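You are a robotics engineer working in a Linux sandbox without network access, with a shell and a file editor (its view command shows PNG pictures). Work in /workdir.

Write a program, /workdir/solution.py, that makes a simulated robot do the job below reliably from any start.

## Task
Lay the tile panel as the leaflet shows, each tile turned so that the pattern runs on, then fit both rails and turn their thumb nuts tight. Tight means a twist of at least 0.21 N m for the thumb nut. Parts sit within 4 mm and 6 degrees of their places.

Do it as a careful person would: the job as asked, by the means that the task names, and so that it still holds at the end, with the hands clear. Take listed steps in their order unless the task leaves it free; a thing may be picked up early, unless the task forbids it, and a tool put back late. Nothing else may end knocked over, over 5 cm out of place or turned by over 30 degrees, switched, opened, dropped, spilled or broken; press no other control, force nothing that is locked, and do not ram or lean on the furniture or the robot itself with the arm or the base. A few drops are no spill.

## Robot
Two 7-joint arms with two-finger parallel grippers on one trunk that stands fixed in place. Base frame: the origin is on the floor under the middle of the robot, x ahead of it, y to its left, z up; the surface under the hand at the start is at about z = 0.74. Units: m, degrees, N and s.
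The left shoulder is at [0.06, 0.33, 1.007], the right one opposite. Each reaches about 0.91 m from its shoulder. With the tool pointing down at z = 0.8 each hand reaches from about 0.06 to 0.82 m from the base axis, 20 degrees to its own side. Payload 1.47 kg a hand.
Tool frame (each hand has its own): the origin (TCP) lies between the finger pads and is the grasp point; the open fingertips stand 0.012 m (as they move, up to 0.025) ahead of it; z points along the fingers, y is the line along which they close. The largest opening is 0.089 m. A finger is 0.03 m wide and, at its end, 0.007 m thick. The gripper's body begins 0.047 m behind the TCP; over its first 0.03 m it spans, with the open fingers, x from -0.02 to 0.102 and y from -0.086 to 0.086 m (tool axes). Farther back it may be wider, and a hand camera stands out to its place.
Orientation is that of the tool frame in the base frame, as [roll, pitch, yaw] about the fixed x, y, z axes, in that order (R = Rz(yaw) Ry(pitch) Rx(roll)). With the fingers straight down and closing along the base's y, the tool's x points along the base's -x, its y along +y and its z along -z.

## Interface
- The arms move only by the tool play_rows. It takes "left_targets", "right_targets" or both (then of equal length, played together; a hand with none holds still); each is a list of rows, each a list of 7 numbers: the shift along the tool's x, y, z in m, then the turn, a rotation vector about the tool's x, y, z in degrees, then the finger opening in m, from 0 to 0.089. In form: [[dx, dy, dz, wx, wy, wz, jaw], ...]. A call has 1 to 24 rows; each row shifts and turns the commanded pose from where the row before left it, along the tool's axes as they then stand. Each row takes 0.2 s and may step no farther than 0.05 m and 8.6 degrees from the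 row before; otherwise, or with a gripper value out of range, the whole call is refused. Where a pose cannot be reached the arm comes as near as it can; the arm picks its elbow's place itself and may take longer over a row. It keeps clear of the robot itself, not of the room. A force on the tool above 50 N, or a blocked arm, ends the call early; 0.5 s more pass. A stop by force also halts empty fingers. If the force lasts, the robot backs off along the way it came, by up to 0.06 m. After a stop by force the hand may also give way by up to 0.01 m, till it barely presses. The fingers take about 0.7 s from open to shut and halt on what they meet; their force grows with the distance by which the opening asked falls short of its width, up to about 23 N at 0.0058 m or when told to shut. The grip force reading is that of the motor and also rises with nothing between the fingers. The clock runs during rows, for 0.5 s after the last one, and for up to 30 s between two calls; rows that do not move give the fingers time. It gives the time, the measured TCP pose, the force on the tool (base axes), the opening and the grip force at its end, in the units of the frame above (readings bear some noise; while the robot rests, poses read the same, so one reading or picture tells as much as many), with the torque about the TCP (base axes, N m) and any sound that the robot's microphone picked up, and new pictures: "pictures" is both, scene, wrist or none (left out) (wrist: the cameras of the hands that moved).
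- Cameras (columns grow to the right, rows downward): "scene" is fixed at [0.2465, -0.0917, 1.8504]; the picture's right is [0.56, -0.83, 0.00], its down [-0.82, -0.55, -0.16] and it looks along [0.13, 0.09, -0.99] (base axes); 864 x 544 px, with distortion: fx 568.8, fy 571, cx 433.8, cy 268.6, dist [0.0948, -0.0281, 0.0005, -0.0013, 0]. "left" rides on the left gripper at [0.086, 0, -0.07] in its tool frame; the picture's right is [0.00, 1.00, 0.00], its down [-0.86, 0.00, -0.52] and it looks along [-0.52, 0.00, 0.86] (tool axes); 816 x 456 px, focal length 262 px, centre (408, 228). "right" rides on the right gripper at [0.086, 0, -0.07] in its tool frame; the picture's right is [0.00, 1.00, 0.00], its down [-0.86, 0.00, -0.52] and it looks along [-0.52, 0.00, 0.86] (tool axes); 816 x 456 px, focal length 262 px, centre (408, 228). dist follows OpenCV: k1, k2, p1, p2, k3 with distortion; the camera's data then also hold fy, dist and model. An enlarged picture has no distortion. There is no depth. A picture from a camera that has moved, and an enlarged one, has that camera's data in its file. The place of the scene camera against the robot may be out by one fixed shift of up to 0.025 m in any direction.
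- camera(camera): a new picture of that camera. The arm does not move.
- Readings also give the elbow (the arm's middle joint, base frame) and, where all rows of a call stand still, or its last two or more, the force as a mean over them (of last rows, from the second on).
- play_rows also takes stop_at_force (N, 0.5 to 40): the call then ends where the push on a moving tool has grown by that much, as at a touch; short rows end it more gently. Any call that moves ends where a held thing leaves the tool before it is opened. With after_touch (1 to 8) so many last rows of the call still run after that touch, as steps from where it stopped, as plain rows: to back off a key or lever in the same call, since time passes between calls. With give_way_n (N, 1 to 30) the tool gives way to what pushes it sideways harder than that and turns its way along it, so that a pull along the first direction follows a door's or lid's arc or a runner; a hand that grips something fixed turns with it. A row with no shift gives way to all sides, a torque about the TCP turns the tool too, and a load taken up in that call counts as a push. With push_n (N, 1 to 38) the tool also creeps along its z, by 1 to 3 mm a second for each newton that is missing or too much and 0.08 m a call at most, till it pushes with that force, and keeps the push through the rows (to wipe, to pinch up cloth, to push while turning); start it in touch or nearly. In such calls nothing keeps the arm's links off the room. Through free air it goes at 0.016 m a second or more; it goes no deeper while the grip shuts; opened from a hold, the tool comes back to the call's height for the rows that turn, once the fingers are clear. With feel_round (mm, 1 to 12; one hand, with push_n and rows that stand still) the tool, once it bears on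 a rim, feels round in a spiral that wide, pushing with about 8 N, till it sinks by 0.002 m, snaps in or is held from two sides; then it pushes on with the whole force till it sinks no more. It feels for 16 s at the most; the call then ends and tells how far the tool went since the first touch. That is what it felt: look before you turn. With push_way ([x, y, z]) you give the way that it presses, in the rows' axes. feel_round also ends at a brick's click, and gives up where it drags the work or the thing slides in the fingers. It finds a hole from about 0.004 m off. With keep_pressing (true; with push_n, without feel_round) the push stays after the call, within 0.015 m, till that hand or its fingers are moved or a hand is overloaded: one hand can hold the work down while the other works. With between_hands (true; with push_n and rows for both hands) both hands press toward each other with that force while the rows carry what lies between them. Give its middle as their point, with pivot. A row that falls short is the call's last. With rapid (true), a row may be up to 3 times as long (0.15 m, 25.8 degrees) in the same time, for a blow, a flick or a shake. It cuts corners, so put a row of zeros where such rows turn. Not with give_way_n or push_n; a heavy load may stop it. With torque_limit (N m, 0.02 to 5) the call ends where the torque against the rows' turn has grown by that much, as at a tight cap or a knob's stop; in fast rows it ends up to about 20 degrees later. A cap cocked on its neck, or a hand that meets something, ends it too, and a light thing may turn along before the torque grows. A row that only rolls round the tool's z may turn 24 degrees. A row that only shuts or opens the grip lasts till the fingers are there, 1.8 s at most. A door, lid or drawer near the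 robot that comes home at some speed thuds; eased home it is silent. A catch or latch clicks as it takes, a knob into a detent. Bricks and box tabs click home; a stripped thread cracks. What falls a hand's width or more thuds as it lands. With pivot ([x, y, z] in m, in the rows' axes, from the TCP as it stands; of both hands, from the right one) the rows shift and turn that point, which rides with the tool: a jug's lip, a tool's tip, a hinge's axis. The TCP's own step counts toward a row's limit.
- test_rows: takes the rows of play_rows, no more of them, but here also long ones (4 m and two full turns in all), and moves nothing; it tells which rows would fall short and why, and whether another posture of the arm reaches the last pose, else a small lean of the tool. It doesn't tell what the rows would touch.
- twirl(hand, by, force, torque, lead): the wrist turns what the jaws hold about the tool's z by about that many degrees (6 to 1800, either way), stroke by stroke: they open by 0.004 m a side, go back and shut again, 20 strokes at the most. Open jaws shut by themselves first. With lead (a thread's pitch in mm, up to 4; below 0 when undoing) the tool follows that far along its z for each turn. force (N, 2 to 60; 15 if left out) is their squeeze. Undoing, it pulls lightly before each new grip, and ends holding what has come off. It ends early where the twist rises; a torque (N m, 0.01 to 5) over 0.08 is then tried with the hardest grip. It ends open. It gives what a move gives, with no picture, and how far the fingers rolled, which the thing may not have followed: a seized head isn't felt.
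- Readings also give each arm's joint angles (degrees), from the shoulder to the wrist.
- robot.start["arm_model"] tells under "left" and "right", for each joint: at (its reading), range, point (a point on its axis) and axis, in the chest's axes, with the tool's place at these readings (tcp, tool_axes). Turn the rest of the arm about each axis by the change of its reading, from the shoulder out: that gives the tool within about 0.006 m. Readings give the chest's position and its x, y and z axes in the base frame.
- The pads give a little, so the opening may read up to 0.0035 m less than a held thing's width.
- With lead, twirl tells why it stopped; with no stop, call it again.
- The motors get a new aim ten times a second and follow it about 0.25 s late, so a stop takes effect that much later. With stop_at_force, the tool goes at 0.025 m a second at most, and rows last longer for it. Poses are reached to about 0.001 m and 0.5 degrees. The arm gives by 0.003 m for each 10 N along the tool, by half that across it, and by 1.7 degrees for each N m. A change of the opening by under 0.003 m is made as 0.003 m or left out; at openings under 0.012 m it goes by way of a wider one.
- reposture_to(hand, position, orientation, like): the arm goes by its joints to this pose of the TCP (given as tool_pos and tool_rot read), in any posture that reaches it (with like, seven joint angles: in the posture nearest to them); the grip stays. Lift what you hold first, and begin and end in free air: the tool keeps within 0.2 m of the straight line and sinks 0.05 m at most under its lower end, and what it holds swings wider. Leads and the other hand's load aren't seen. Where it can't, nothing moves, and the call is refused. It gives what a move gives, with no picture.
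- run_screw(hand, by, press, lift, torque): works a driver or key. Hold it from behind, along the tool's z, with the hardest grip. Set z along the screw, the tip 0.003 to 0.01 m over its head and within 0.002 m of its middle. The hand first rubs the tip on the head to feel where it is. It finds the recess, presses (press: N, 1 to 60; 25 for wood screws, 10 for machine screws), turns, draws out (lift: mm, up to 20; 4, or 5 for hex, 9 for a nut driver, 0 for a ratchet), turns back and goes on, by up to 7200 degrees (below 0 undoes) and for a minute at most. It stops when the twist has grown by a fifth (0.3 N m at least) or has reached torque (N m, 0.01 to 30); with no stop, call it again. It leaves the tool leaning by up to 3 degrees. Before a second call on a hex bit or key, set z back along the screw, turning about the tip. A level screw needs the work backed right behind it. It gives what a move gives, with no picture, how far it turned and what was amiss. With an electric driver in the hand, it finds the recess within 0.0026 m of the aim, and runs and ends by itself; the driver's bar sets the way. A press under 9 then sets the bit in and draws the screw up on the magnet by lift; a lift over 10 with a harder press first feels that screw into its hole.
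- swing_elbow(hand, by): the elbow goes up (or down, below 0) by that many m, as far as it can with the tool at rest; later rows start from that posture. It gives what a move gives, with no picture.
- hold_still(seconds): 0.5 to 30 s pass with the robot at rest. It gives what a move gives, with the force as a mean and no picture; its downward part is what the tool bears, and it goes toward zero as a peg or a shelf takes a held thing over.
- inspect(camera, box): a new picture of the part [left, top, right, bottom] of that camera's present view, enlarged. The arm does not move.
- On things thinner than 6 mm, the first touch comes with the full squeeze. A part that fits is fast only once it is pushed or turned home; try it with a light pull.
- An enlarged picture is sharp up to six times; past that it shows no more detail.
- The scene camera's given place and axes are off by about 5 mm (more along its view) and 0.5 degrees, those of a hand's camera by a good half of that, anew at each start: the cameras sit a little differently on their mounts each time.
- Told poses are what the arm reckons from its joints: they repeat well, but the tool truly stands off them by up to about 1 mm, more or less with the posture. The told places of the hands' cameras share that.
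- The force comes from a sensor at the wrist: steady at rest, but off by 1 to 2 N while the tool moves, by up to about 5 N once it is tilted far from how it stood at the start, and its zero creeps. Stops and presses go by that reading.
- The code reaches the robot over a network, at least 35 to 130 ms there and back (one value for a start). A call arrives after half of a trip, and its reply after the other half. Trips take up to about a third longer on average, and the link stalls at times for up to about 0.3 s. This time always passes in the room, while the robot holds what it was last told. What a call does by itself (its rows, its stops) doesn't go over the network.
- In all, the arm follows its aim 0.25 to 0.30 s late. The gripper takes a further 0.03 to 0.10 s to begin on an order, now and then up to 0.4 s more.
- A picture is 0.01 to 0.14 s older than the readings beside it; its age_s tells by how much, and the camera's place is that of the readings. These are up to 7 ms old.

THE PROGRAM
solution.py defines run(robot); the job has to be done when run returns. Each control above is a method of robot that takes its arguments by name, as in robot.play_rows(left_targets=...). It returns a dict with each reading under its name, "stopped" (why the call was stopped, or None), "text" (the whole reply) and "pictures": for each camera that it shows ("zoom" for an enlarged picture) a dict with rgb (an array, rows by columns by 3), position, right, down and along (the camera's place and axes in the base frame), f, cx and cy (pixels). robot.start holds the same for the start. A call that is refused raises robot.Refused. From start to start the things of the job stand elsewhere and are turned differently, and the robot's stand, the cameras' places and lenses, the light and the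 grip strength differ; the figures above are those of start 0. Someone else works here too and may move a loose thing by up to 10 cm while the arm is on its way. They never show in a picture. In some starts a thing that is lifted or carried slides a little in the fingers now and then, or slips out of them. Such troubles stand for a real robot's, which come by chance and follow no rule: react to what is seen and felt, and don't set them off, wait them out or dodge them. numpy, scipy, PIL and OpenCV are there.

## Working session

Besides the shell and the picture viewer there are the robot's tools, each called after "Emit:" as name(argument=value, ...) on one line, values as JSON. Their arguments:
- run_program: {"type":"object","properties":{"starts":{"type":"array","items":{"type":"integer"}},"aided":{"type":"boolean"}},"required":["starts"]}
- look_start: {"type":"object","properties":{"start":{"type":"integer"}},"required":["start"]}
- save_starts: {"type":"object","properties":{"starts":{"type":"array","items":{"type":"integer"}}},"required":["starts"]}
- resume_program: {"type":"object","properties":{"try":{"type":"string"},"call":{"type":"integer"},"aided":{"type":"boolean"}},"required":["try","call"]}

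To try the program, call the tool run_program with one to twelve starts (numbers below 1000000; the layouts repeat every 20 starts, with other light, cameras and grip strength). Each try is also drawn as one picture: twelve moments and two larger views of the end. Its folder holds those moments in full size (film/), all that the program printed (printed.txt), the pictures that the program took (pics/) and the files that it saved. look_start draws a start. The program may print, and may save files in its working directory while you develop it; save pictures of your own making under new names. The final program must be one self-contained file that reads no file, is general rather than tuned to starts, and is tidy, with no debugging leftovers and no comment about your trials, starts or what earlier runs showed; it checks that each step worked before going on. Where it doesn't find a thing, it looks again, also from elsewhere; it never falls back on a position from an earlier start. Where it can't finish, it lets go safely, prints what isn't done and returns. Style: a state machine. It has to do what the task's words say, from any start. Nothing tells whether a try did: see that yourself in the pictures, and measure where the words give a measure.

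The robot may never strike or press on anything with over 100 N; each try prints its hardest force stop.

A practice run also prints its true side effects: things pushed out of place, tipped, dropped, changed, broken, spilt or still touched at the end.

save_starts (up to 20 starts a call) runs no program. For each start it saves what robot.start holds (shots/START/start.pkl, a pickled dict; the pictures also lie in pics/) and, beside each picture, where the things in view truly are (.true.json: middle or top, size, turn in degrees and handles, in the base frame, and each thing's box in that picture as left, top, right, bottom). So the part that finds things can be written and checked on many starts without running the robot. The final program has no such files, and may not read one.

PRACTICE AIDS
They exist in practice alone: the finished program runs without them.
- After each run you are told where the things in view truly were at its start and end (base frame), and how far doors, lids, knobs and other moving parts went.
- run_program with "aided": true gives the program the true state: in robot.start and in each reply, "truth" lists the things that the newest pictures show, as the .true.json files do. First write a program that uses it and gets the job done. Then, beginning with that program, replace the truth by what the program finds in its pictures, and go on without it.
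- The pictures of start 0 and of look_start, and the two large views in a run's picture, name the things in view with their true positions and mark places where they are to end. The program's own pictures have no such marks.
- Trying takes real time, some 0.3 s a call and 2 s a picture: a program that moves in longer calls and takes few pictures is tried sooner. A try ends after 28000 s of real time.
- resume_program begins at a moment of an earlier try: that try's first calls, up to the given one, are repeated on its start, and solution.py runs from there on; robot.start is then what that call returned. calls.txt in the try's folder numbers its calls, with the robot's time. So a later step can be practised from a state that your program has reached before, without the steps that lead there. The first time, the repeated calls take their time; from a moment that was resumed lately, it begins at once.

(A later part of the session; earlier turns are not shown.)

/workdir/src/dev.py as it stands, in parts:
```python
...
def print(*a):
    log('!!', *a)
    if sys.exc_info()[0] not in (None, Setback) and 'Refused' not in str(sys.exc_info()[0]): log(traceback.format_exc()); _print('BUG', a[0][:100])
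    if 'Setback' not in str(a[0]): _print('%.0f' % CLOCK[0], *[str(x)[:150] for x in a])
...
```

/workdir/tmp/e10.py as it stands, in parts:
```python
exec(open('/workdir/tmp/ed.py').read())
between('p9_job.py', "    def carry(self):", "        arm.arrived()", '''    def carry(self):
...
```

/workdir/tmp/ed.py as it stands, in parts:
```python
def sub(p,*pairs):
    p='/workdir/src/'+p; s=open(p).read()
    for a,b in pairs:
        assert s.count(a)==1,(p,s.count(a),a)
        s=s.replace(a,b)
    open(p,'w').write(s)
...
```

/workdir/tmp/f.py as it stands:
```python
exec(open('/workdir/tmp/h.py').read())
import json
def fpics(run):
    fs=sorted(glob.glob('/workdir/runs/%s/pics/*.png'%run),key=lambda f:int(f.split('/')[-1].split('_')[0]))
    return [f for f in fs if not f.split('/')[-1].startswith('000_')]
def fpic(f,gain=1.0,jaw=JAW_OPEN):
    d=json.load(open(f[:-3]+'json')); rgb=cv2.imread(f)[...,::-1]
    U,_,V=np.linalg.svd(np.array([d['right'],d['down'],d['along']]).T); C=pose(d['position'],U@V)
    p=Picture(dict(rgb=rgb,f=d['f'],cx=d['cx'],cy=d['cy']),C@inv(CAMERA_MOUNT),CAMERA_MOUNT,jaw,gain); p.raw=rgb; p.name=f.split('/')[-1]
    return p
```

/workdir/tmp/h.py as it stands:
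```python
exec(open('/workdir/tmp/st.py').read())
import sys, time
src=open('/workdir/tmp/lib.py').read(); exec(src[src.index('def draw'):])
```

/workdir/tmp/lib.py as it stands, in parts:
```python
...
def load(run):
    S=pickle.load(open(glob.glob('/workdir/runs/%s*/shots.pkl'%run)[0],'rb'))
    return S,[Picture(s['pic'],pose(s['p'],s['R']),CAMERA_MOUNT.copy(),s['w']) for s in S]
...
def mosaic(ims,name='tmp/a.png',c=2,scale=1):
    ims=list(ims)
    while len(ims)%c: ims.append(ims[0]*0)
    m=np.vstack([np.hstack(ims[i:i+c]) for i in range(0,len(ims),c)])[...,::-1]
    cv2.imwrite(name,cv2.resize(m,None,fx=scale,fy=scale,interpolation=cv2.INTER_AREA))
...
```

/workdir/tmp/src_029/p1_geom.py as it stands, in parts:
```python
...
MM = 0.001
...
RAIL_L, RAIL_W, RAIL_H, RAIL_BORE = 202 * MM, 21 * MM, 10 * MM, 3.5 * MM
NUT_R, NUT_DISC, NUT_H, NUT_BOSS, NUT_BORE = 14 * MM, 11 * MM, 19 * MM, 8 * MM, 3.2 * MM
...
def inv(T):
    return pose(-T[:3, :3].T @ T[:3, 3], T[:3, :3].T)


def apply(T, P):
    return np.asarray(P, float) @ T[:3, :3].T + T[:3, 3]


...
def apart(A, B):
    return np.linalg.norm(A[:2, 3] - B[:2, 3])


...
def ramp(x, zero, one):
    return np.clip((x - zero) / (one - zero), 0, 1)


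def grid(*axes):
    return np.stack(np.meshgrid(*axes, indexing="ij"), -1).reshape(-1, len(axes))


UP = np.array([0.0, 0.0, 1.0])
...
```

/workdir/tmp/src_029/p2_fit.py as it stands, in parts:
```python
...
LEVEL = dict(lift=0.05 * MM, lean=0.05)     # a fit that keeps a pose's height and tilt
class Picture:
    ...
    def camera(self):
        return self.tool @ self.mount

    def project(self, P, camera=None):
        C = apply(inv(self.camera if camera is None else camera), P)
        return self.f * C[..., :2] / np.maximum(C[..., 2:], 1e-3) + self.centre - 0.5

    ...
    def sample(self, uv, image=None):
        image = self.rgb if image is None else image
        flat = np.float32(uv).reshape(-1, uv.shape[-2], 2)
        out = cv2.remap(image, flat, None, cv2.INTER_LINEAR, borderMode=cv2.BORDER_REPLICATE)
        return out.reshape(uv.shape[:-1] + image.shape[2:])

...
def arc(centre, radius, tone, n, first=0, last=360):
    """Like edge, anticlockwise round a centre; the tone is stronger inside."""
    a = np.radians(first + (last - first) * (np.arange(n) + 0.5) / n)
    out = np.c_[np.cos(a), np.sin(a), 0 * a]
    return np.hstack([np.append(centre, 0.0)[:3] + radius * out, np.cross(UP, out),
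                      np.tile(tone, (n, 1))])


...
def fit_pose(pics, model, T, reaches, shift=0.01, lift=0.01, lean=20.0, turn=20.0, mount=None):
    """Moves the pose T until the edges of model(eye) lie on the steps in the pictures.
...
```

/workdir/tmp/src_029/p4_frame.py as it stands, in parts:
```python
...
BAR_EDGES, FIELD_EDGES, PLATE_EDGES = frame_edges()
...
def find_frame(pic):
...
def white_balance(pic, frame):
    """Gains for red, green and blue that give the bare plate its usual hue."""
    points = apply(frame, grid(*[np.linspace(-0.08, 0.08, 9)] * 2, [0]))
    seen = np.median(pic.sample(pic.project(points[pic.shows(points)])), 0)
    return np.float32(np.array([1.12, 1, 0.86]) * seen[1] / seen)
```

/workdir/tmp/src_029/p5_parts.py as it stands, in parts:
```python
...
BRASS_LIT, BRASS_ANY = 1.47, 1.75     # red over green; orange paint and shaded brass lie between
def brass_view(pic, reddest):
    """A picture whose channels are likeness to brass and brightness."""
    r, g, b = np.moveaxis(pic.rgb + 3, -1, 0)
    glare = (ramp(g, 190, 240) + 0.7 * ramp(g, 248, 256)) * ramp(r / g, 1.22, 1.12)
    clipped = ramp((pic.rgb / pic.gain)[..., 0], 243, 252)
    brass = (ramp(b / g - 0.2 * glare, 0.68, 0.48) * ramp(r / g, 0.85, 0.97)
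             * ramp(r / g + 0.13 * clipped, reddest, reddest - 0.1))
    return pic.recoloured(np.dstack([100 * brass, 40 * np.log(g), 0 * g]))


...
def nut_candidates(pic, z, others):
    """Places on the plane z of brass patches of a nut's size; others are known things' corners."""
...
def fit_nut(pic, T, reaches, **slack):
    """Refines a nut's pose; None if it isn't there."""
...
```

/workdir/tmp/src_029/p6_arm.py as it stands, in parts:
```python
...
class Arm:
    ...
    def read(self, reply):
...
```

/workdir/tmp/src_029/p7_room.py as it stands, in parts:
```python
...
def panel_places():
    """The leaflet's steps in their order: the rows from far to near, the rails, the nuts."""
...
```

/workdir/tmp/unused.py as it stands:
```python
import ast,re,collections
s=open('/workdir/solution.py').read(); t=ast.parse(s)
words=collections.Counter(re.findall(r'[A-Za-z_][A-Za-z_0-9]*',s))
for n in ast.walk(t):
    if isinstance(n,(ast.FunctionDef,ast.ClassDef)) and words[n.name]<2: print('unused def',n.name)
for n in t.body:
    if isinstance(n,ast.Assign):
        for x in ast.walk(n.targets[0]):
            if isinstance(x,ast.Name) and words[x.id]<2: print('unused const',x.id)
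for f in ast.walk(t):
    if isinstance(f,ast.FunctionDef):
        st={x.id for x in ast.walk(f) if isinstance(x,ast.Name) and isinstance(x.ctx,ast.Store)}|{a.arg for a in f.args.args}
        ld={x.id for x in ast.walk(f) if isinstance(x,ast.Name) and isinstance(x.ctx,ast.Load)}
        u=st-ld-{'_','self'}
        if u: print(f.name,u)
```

```bash
cd /workdir && cat > tmp/c32.py <<'EOF'
exec(open('/workdir/tmp/f.py').read())
def gain_of(run):
    P=fpics(run); out={}
    for f in P[:14]:
        pic=fpic(f); F=None
        try: F=find_frame(pic)
        except Exception as e: pass
        if F is not None: out.setdefault(len([k for k in out]) if not out or int(f.split('/')[-1][:3])>45 and len(out)==1 else -1,None)
    return out
run=sys.argv[1]; P=fpics(run)
g=[]
for i in (0,9):
    pic=fpic(P[i]); F=find_frame(pic); g.append(white_balance(pic,F)); print(P[i][-12:],g[-1],F[:3,3])
ims=[]
for gain in g:
    pic=fpic(P[-1],gain)
    F2,ag,_=fit_pose([pic],lambda eye:BAR_EDGES,F,np.array([8,4,2.5,1.5,1])*MM,lift=.3*MM,lean=.05)
    for pl in panel_places()[18:]:
        T=F2@pl.pose; uv=pic.project(apply(T,[[0.009,0,0]]))[0]; print(pl.name,pic.rgb[int(uv[1]),int(uv[0])],pic.raw[int(uv[1]),int(uv[0])], fit_nut(pic,T,(3,2,1.5,1.4),**LEVEL) is not None)
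    print([apply(inv(F2),p)[:2]*1e3 for p in nut_candidates(pic,F2[2,3]+RAIL_H+NUT_H,[])])
    v=brass_view(pic,BRASS_LIT).rgb[...,0]
    ims+= [np.uint8(np.clip(pic.rgb,0,255)), np.uint8(np.dstack([v*2.5]*3))]
mosaic(ims,'tmp/a.png',2,0.7)
EOF
python tmp/c32.py 030_start141
```

```text
006_zoom.png [1. 1. 1.] [0.5 0.1 0.8]
051_zoom.png [1. 1. 1.] [0.5 0.1 0.8]
the right nut [209.3 182.8 104.8] [207 181 105] True
the near nut [212.8 197.7 133. ] [212 198 136] True
[]
the right nut [199.6 182.8 106.8] [207 181 105] True
the near nut [202.9 197.7 135.5] [212 198 136] False
[]
```

View /workdir/tmp/a.png

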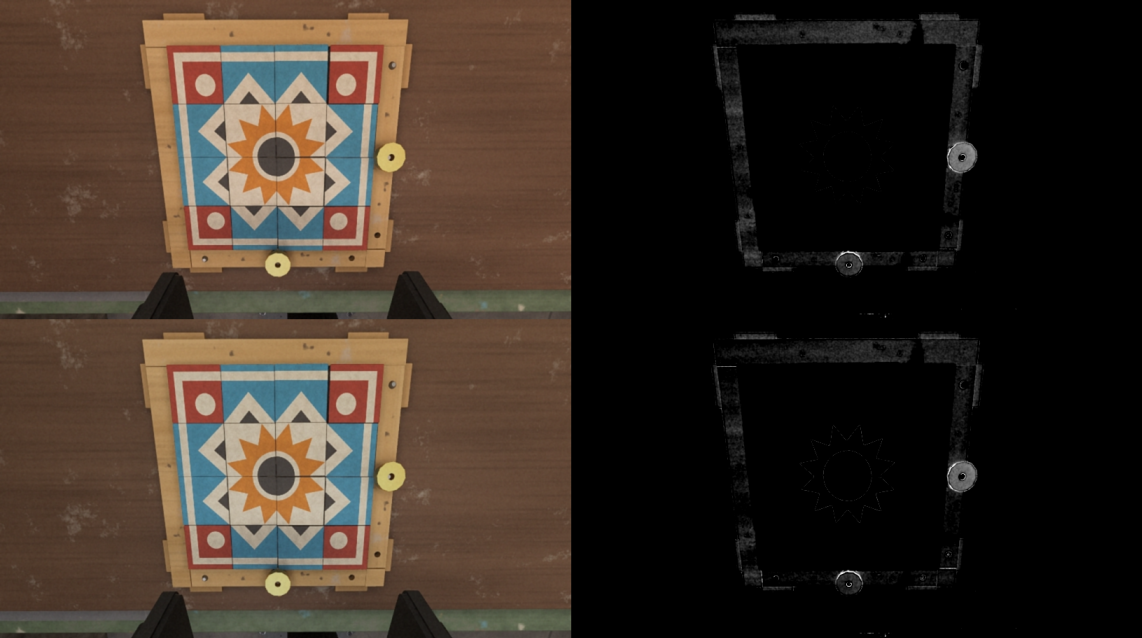

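```bash
cd /workdir && head -c 1500 tmp/c10.py; echo ----; head -c 1800 tmp/c20.py; echo ----; head -c 1500 tmp/c29.py; echo ----; cat tmp/st.py | head -30; nproc
```

```text
exec(open('tmp/h.py').read())
ims=[]
for run,t in (('021_start40',None),('021_start42',None),('021_start44',None),('021_start45',None),('021_start46',None),('021_start47',None)):
    M,get=run_pics(run); m=M[-1]; p=get(m['n']); F=m['frame']; j=job_at(run)
    arm=j.arms[m['side']=='right']; j.bench.loose=[q for q in j.bench.loose if q.kind!='rail' or apart(q.pose,F)>0.2]
    j.bench.see_all(arm,p)
    R=[q for q in j.bench.loose if q.kind=='rail']
    print(run,[(q.kind,fmt(inv(F)@q.pose)) for q in j.bench.in_the_way(arm)], len(R))
    ims.append(draw(p,[(q.pose,RAIL_EDGES,(0,255,0)) for q in R]))
mosaic(ims,'tmp/a.png',3,0.62)
----
exec(open('tmp/h.py').read())
import re
mode=sys.argv[1]
f={'raw':lambda x:x,'soft1.5':lambda x:255*(1-(1-x/255)**1.5),'soft2':lambda x:255*(1-(1-x/255)**2),'soft3':lambda x:255*(1-(1-x/255)**3),'lin':lambda x:np.minimum(255,x*1.5),'dark':lambda x:x*0.5}[mode]
out=[]
for run in ['021_start%d'%i for i in range(40,48)]+['022_start%d'%i for i in range(60,68)]+['019_start%d'%i for i in (0,21,22,3,24,25,26,27)]:
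    M,get=run_pics(run); L=open('runs/%s/log.txt'%run).read(); n=int(re.search(r'#(\d+) survey',L).group(1))
    S=pickle.load(open('runs/%s/states.pkl'%run,'rb')); j=job_at(run,min(S)); j.bench.loose=[]
    for m in [m for m in M if m['n']>n][:2]:
        pic=get(m['n']); pic.rgb=np.float32(f(np.minimum(pic.rgb/pic.gain,255))*pic.gain)
        j.bench.see_all(j.arms[m['side']=='right'],pic)
    c=[sum(p.kind in k for p in j.bench.loose) for k in (COLOURS,['rail'],['nut'])]
    if c!=[16,2,2]: out.append('%s:%s'%(run[9:],c))
print(mode,' '.join(out))
----
exec(open('tmp/h.py').read())
D=pickle.load(open('tmp/nuts.pkl','rb')); R={}; cache={}
face=[]
_f=fit_nut_face
for run,n,near,ns,failed in D:
    if run not in cache: cache[run]=run_pics(run)
    M,get=cache[run]; pics=[get(k) for k in ns]
    T=find_nut(pics,near)
    # the face model on its own
    views=[brass_view(p,BRASS_LIT) for p in pics]; masks=[nut_patch(v,near) for v in views]; U=None
    if all(m is not None for m in masks):
        for lift in (0,.004):
            U=U if U is not None else fit_nut_face(views,pose(patch_middle(views,masks)+lift*UP),(4,3,2,1.5,1),lean=15.)
    R[run,n]=T
    if T is None or run=='024_start82': print(run,n,'failed before' if failed else 'NEW FAIL',fmt(T))
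    if T is not None: face.append((tilt_of(T),None if U is None else (np.linalg.norm((T-U)[:3,3])*1e3,np.degrees(np.arccos(min(1,T[:3,2]@U[:3,2]))))))
up=[f for t,f in face if t<20]; dn=[(int(t),f) for t,f in face if t>=20]
print('upright',len(up),'face ok',sum(f is not None for f in up),'worst',np.max([f for f in up if f],0))
print('fallen',len(dn),[(t,np.round(f,1).tolist()) for t,f in dn if f])
pickle.dump(R,open('tmp/nuts_res.pkl','wb'))
R0=pickle.load(open('tmp/nuts_res0.pkl','rb'))
for k,T in R.items():
    U=R0.get(k)
    if T is not None and U is not None and (np.linalg.norm((T-U)[:3,3])>.001 or T[:3,2]@U[:3,2]<np.cos(.05)): print('changed',k,fmt(U),fmt(T))
----
import pickle, glob, types
for f in sorted(glob.glob(__import__('os').environ.get('SRC','/workdir/src')+'/p[1-9]*.py')): exec(compile(open(f).read(), f, 'exec'))
np.set_printoptions(precision=1, suppress=True, linewidth=170)
def fmt(T):
    return 'None' if T is None else '(%.1f %.1f %.1f y%.1f t%.1f)' % (*(T[:3, 3] * 1e3), yaw_of(T), tilt_of(T))
def job_at(run, call=None):
    S = pickle.load(open('/workdir/runs/%s/states.pkl' % run, 'rb'))
    s = pickle.loads(S[call if call is not None else max(S)])
    j = Job(types.SimpleNamespace(start=s['start']))
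    for a, v in zip(j.arms, s['arms']): a.frame, a.mount, a.gain, a.jaw, a.parked, a.aim = v
    j.arm = j.arms[s['arm']]; j.bench.leaflet = s['leaflet']
    for p, v in zip(j.bench.places, s['places']): vars(p).update({k: x for k, x in v.items() if k in ('seen', 'done', 'tries', 'pushes')})
    j.bench.loose = [Part(**v) for v in s['loose']]
    return j
2
```

```bash
cd /workdir && cat runs/030_start141/pics/006_zoom.json | head -c 600; echo; cat > tmp/c33.py <<'EOF'
exec(open('/workdir/tmp/f.py').read())
out=[]
for d in sorted(glob.glob('/workdir/runs/029_*')+glob.glob('/workdir/runs/030_*')+glob.glob('/workdir/runs/027_*')):
    run=d.split('/')[-1]; P=fpics(run)
    if run.startswith('027'): continue
    fs=[json.load(open(f[:-3]+'json')) for f in P]
    G={}
    for f,j in list(zip(P,fs))[:16]:
        key=round(j['f']/ (816/556))
        side=j.get('of',j.get('camera'))
        if len(G)<2 and (f is P[0] or 'left.png' in P[P.index(f)-1]):
            pic=fpic(f); F=find_frame(pic)
            if F is not None: G[len(G)]=(white_balance(pic,F),F)
    # side of the last picture: left arm aims 1 cm to the left
    pic=fpic(P[-1]); F=G[0][1]; k=0 if apply(inv(F),pic.camera[:3,3])[1]>0 else len(G)-1
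    gain,F=G[k]; pic=fpic(P[-1],gain)
    F2,ag,_=fit_pose([pic],lambda eye:BAR_EDGES,F,np.array([8,4,2.5,1.5,1])*MM,lift=.3*MM,lean=.05)
    out.append((run,P[-1],gain,F2))
    s=run[9:]
    def col(pts):
        c=np.median(pic.sample(pic.project(pts)[None])[0],0)+3; return '%.2f %.2f %3d'%(c[0]/c[1],c[2]/c[1],c[1])
    for pl in panel_places()[18:]: s+=' | nut '+col(apply(F2@pl.pose,arc((0,0),.009,UP,12)[:,:3]))
    for pl in panel_places()[16:18]: s+=' | wood '+col(apply(F2@pl.pose,grid(np.linspace(.03,.07,6),[-.004,.004],[0])))
    print(s)
pickle.dump(out,open('tmp/lasts.pkl','wb'))
EOF
python tmp/c33.py
```

```text
{"position": [0.4809, 0.0612, 1.1598], "right": [-0.0044, -1.0, 0.0027], "down": [-0.964, 0.0051, 0.2656], "along": [-0.2656, -0.0014, -0.964], "f": 385.1, "cx": 408.0, "cy": 334.6, "age_s": 0.026}
120 | nut 1.20 0.49 217 | nut 1.06 0.58 246 | wood 1.25 0.68 203 | wood 1.20 0.70 217
121 | nut 1.07 0.51 227 | nut 0.95 0.78 257 | wood 1.25 0.66 174 | wood 1.24 0.68 160
122 | nut 1.16 0.51 222 | nut 1.00 0.91 257 | wood 1.27 0.66 167 | wood 1.23 0.68 173
123 | nut 1.19 0.48 208 | nut 0.99 0.82 257 | wood 1.22 0.67 169 | wood 1.22 0.67 193
124 | nut 1.25 0.47 155 | nut 1.16 0.52 199 | wood 1.26 0.67 162 | wood 1.25 0.68 173
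125 | nut 0.99 0.75 257 | nut 1.25 0.47 153 | wood 1.11 0.72 228 | wood 1.21 0.72 193
126 | nut 1.08 0.61 213 | nut 1.18 0.54 186 | wood 1.25 0.68 166 | wood 1.26 0.68 118
127 | nut 1.12 0.58 222 | nut 1.26 0.46 138 | wood 1.23 0.70 182 | wood 1.28 0.66 148
128 | nut 1.11 0.53 228 | nut 1.15 0.54 219 | wood 0.98 0.82 257 | wood 1.24 0.68 201
129 | nut 0.94 0.69 241 | nut 0.93 0.79 246 | wood 1.20 0.68 189 | wood 1.25 0.68 164
130 | nut 1.16 0.51 210 | nut 1.26 0.46 138 | wood 1.26 0.66 172 | wood 1.24 0.69 184
131 | nut 1.24 0.49 170 | nut 1.03 0.68 232 | wood 1.24 0.67 152 | wood 1.22 0.67 145
132 | nut 1.25 0.48 194 | nut 1.15 0.55 221 | wood 1.23 0.69 200 | wood 1.22 0.69 196
133 | nut 1.07 0.57 257 | nut 1.07 0.79 257 | wood 1.26 0.68 218 | wood 1.25 0.68 183
134 | nut 1.06 0.51 247 | nut 1.02 0.66 257 | wood 1.10 0.68 239 | wood 1.10 0.69 238
135 | nut 1.25 0.48 183 | nut 1.18 0.54 211 | wood 1.26 0.68 166 | wood 1.28 0.79 146
136 | nut 1.22 0.50 191 | nut 1.11 0.59 216 | wood 1.23 0.68 184 | wood 1.21 0.69 185
137 | nut 1.13 0.55 225 | nut 1.18 0.55 209 | wood 1.24 0.69 183 | wood 1.25 0.68 155
138 | nut 1.16 0.56 225 | nut 1.11 0.61 235 | wood 1.25 0.67 163 | wood 1.25 0.68 144
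139 | nut 1.21 0.50 217 | nut 1.03 0.70 257 | wood 1.27 0.67 174 | wood 1.25 0.69 182
141 | nut 1.08 0.60 190 | nut 1.03 0.68 198 | wood 1.26 0.66 145 | wood 1.25 0.68 131
145 | nut 1.18 0.49 190 | nut 1.26 0.44 129 | wood 1.17 0.70 198 | wood 1.17 0.70 198
146 | nut 1.05 0.74 257 | nut 1.05 0.85 257 | wood 1.07 0.71 251 | wood 1.26 0.68 204
147 | nut 1.22 0.48 160 | nut 1.13 0.57 196 | wood 1.22 0.69 162 | wood 1.24 0.69 171
```

```bash
cd /workdir && cat > tmp/c34.py <<'EOF'
exec(open('/workdir/tmp/f.py').read())
a=b=c=0; n=0
for run,f,gain,F in pickle.load(open('tmp/lasts.pkl','rb')):
    pic=fpic(f,gain); C=list(nut_candidates(pic,F[2,3]+RAIL_H+NUT_H,[]))
    for pl in panel_places()[18:]:
        T=F@pl.pose; x=any(np.linalg.norm((p-T[:3,3])[:2])<.004 for p in C); U=fit_nut(pic,T,(3,2,1.5,1.4),**LEVEL); y=U is not None and apart(U,T)<.004
        a+=x;b+=y;c+=x or y;n+=1
        if not(x or y): print('miss',run,pl.name)
print(a,b,c,n)
EOF
rm -rf tmp/srcB; cp -r src tmp/srcB; python - <<'EOF'
p='/workdir/tmp/srcB/p5_parts.py'; s=open(p).read()
a="    clipped = ramp((pic.rgb"
s=s.replace(a,"    glare = np.maximum(glare, ramp(g, 130, 190) * ramp(r / g, 1.14, 1.04))\n"+a); open(p,'w').write(s)
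EOF
(echo A; python tmp/c34.py; python tmp/c20.py raw; python tmp/c20.py soft2; python tmp/c20.py lin) > tmp/A.out 2>&1 &
(export SRC=/workdir/tmp/srcB; echo B; python tmp/c34.py; python tmp/c20.py raw; python tmp/c20.py soft2; python tmp/c20.py lin) > tmp/B.out 2>&1; wait; cat tmp/A.out tmp/B.out
```

```text
A
miss 029_start122 the near nut
miss 030_start135 the right nut
miss 030_start135 the near nut
miss 030_start141 the near nut
41 37 44 48
raw 
soft2 43:[14, 2, 3] 62:[15, 2, 3] 63:[16, 2, 1] 66:[14, 2, 2] 25:[16, 2, 1]
lin 42:[16, 2, 3] 43:[13, 2, 3] 63:[16, 2, 1] 66:[15, 2, 2] 67:[16, 2, 3] 21:[16, 1, 4] 25:[16, 1, 2] 26:[16, 2, 3]
B
miss 030_start135 the right nut
miss 030_start135 the near nut
43 42 46 48
raw 
soft2 43:[14, 2, 3] 62:[15, 2, 3] 63:[16, 2, 1] 66:[14, 2, 2] 25:[16, 2, 1]
lin 42:[16, 2, 3] 43:[13, 2, 3] 66:[15, 2, 2] 67:[16, 2, 3] 21:[16, 1, 6] 25:[16, 1, 2] 26:[16, 2, 3] 27:[16, 2, 3]
```

```bash
cd /workdir && sed -i 's#pickle.dump(R,open(.tmp/nuts_res.pkl.,.wb.))#pickle.dump(R,open("tmp/nuts_res%s.pkl"%sys.argv[1],"wb"))#' tmp/c29.py && (python tmp/c29.py A > tmp/A.out 2>&1 &  SRC=/workdir/tmp/srcB python tmp/c29.py B > tmp/B.out 2>&1; wait; cut -c1-200 tmp/A.out; echo; cut -c1-200 tmp/B.out)
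```

```text
019_start22 602 failed before None
024_start82 693 failed before (713.1 -367.9 756.3 y-13.9 t55.3)
024_start82 705 NEW FAIL (556.9 362.0 770.9 y0.0 t0.3)
024_start82 760 NEW FAIL (712.8 -367.5 756.1 y-14.0 t54.9)
024_start82 788 NEW FAIL (487.5 -330.0 770.6 y-0.0 t0.1)
028_start15 688 failed before None
upright 107 face ok 106 worst [0.3 2.3]
fallen 26 []

019_start22 602 failed before None
024_start82 693 failed before (713.1 -367.9 756.3 y-13.9 t55.3)
024_start82 705 NEW FAIL (556.9 362.0 770.9 y0.0 t0.3)
024_start82 760 NEW FAIL (712.8 -367.5 756.1 y-14.0 t54.9)
024_start82 788 NEW FAIL (487.5 -330.0 770.6 y-0.0 t0.1)
028_start15 688 failed before None
upright 107 face ok 106 worst [0.3 2.3]
fallen 26 []
```

```bash
cd /workdir && python - <<'EOF'
exec(open('/workdir/tmp/ed.py').read())
sub('p5_parts.py',("    glare = (ramp(g, 190, 240) + 0.7 * ramp(g, 248, 256)) * ramp(r / g, 1.22, 1.12)\n",
"""    glare = np.maximum((ramp(g, 190, 240) + 0.7 * ramp(g, 248, 256)) * ramp(r / g, 1.22, 1.12),
                       ramp(g, 130, 190) * ramp(r / g, 1.14, 1.04))
"""))
EOF
./build.sh final && awk 'length>100{print FILENAME": "FNR}' solution.py; python tmp/unused.py; grep -n -i -E "open\(|pickle|truth|debug|trial|todo|start [0-9]" solution.py; cp -r src tmp/src_033; cp solution.py tmp/solution_033.py; python tmp/c34.py
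```

```text
2141 solution.py
miss 030_start135 the right nut
miss 030_start135 the near nut
43 42 46 48
```

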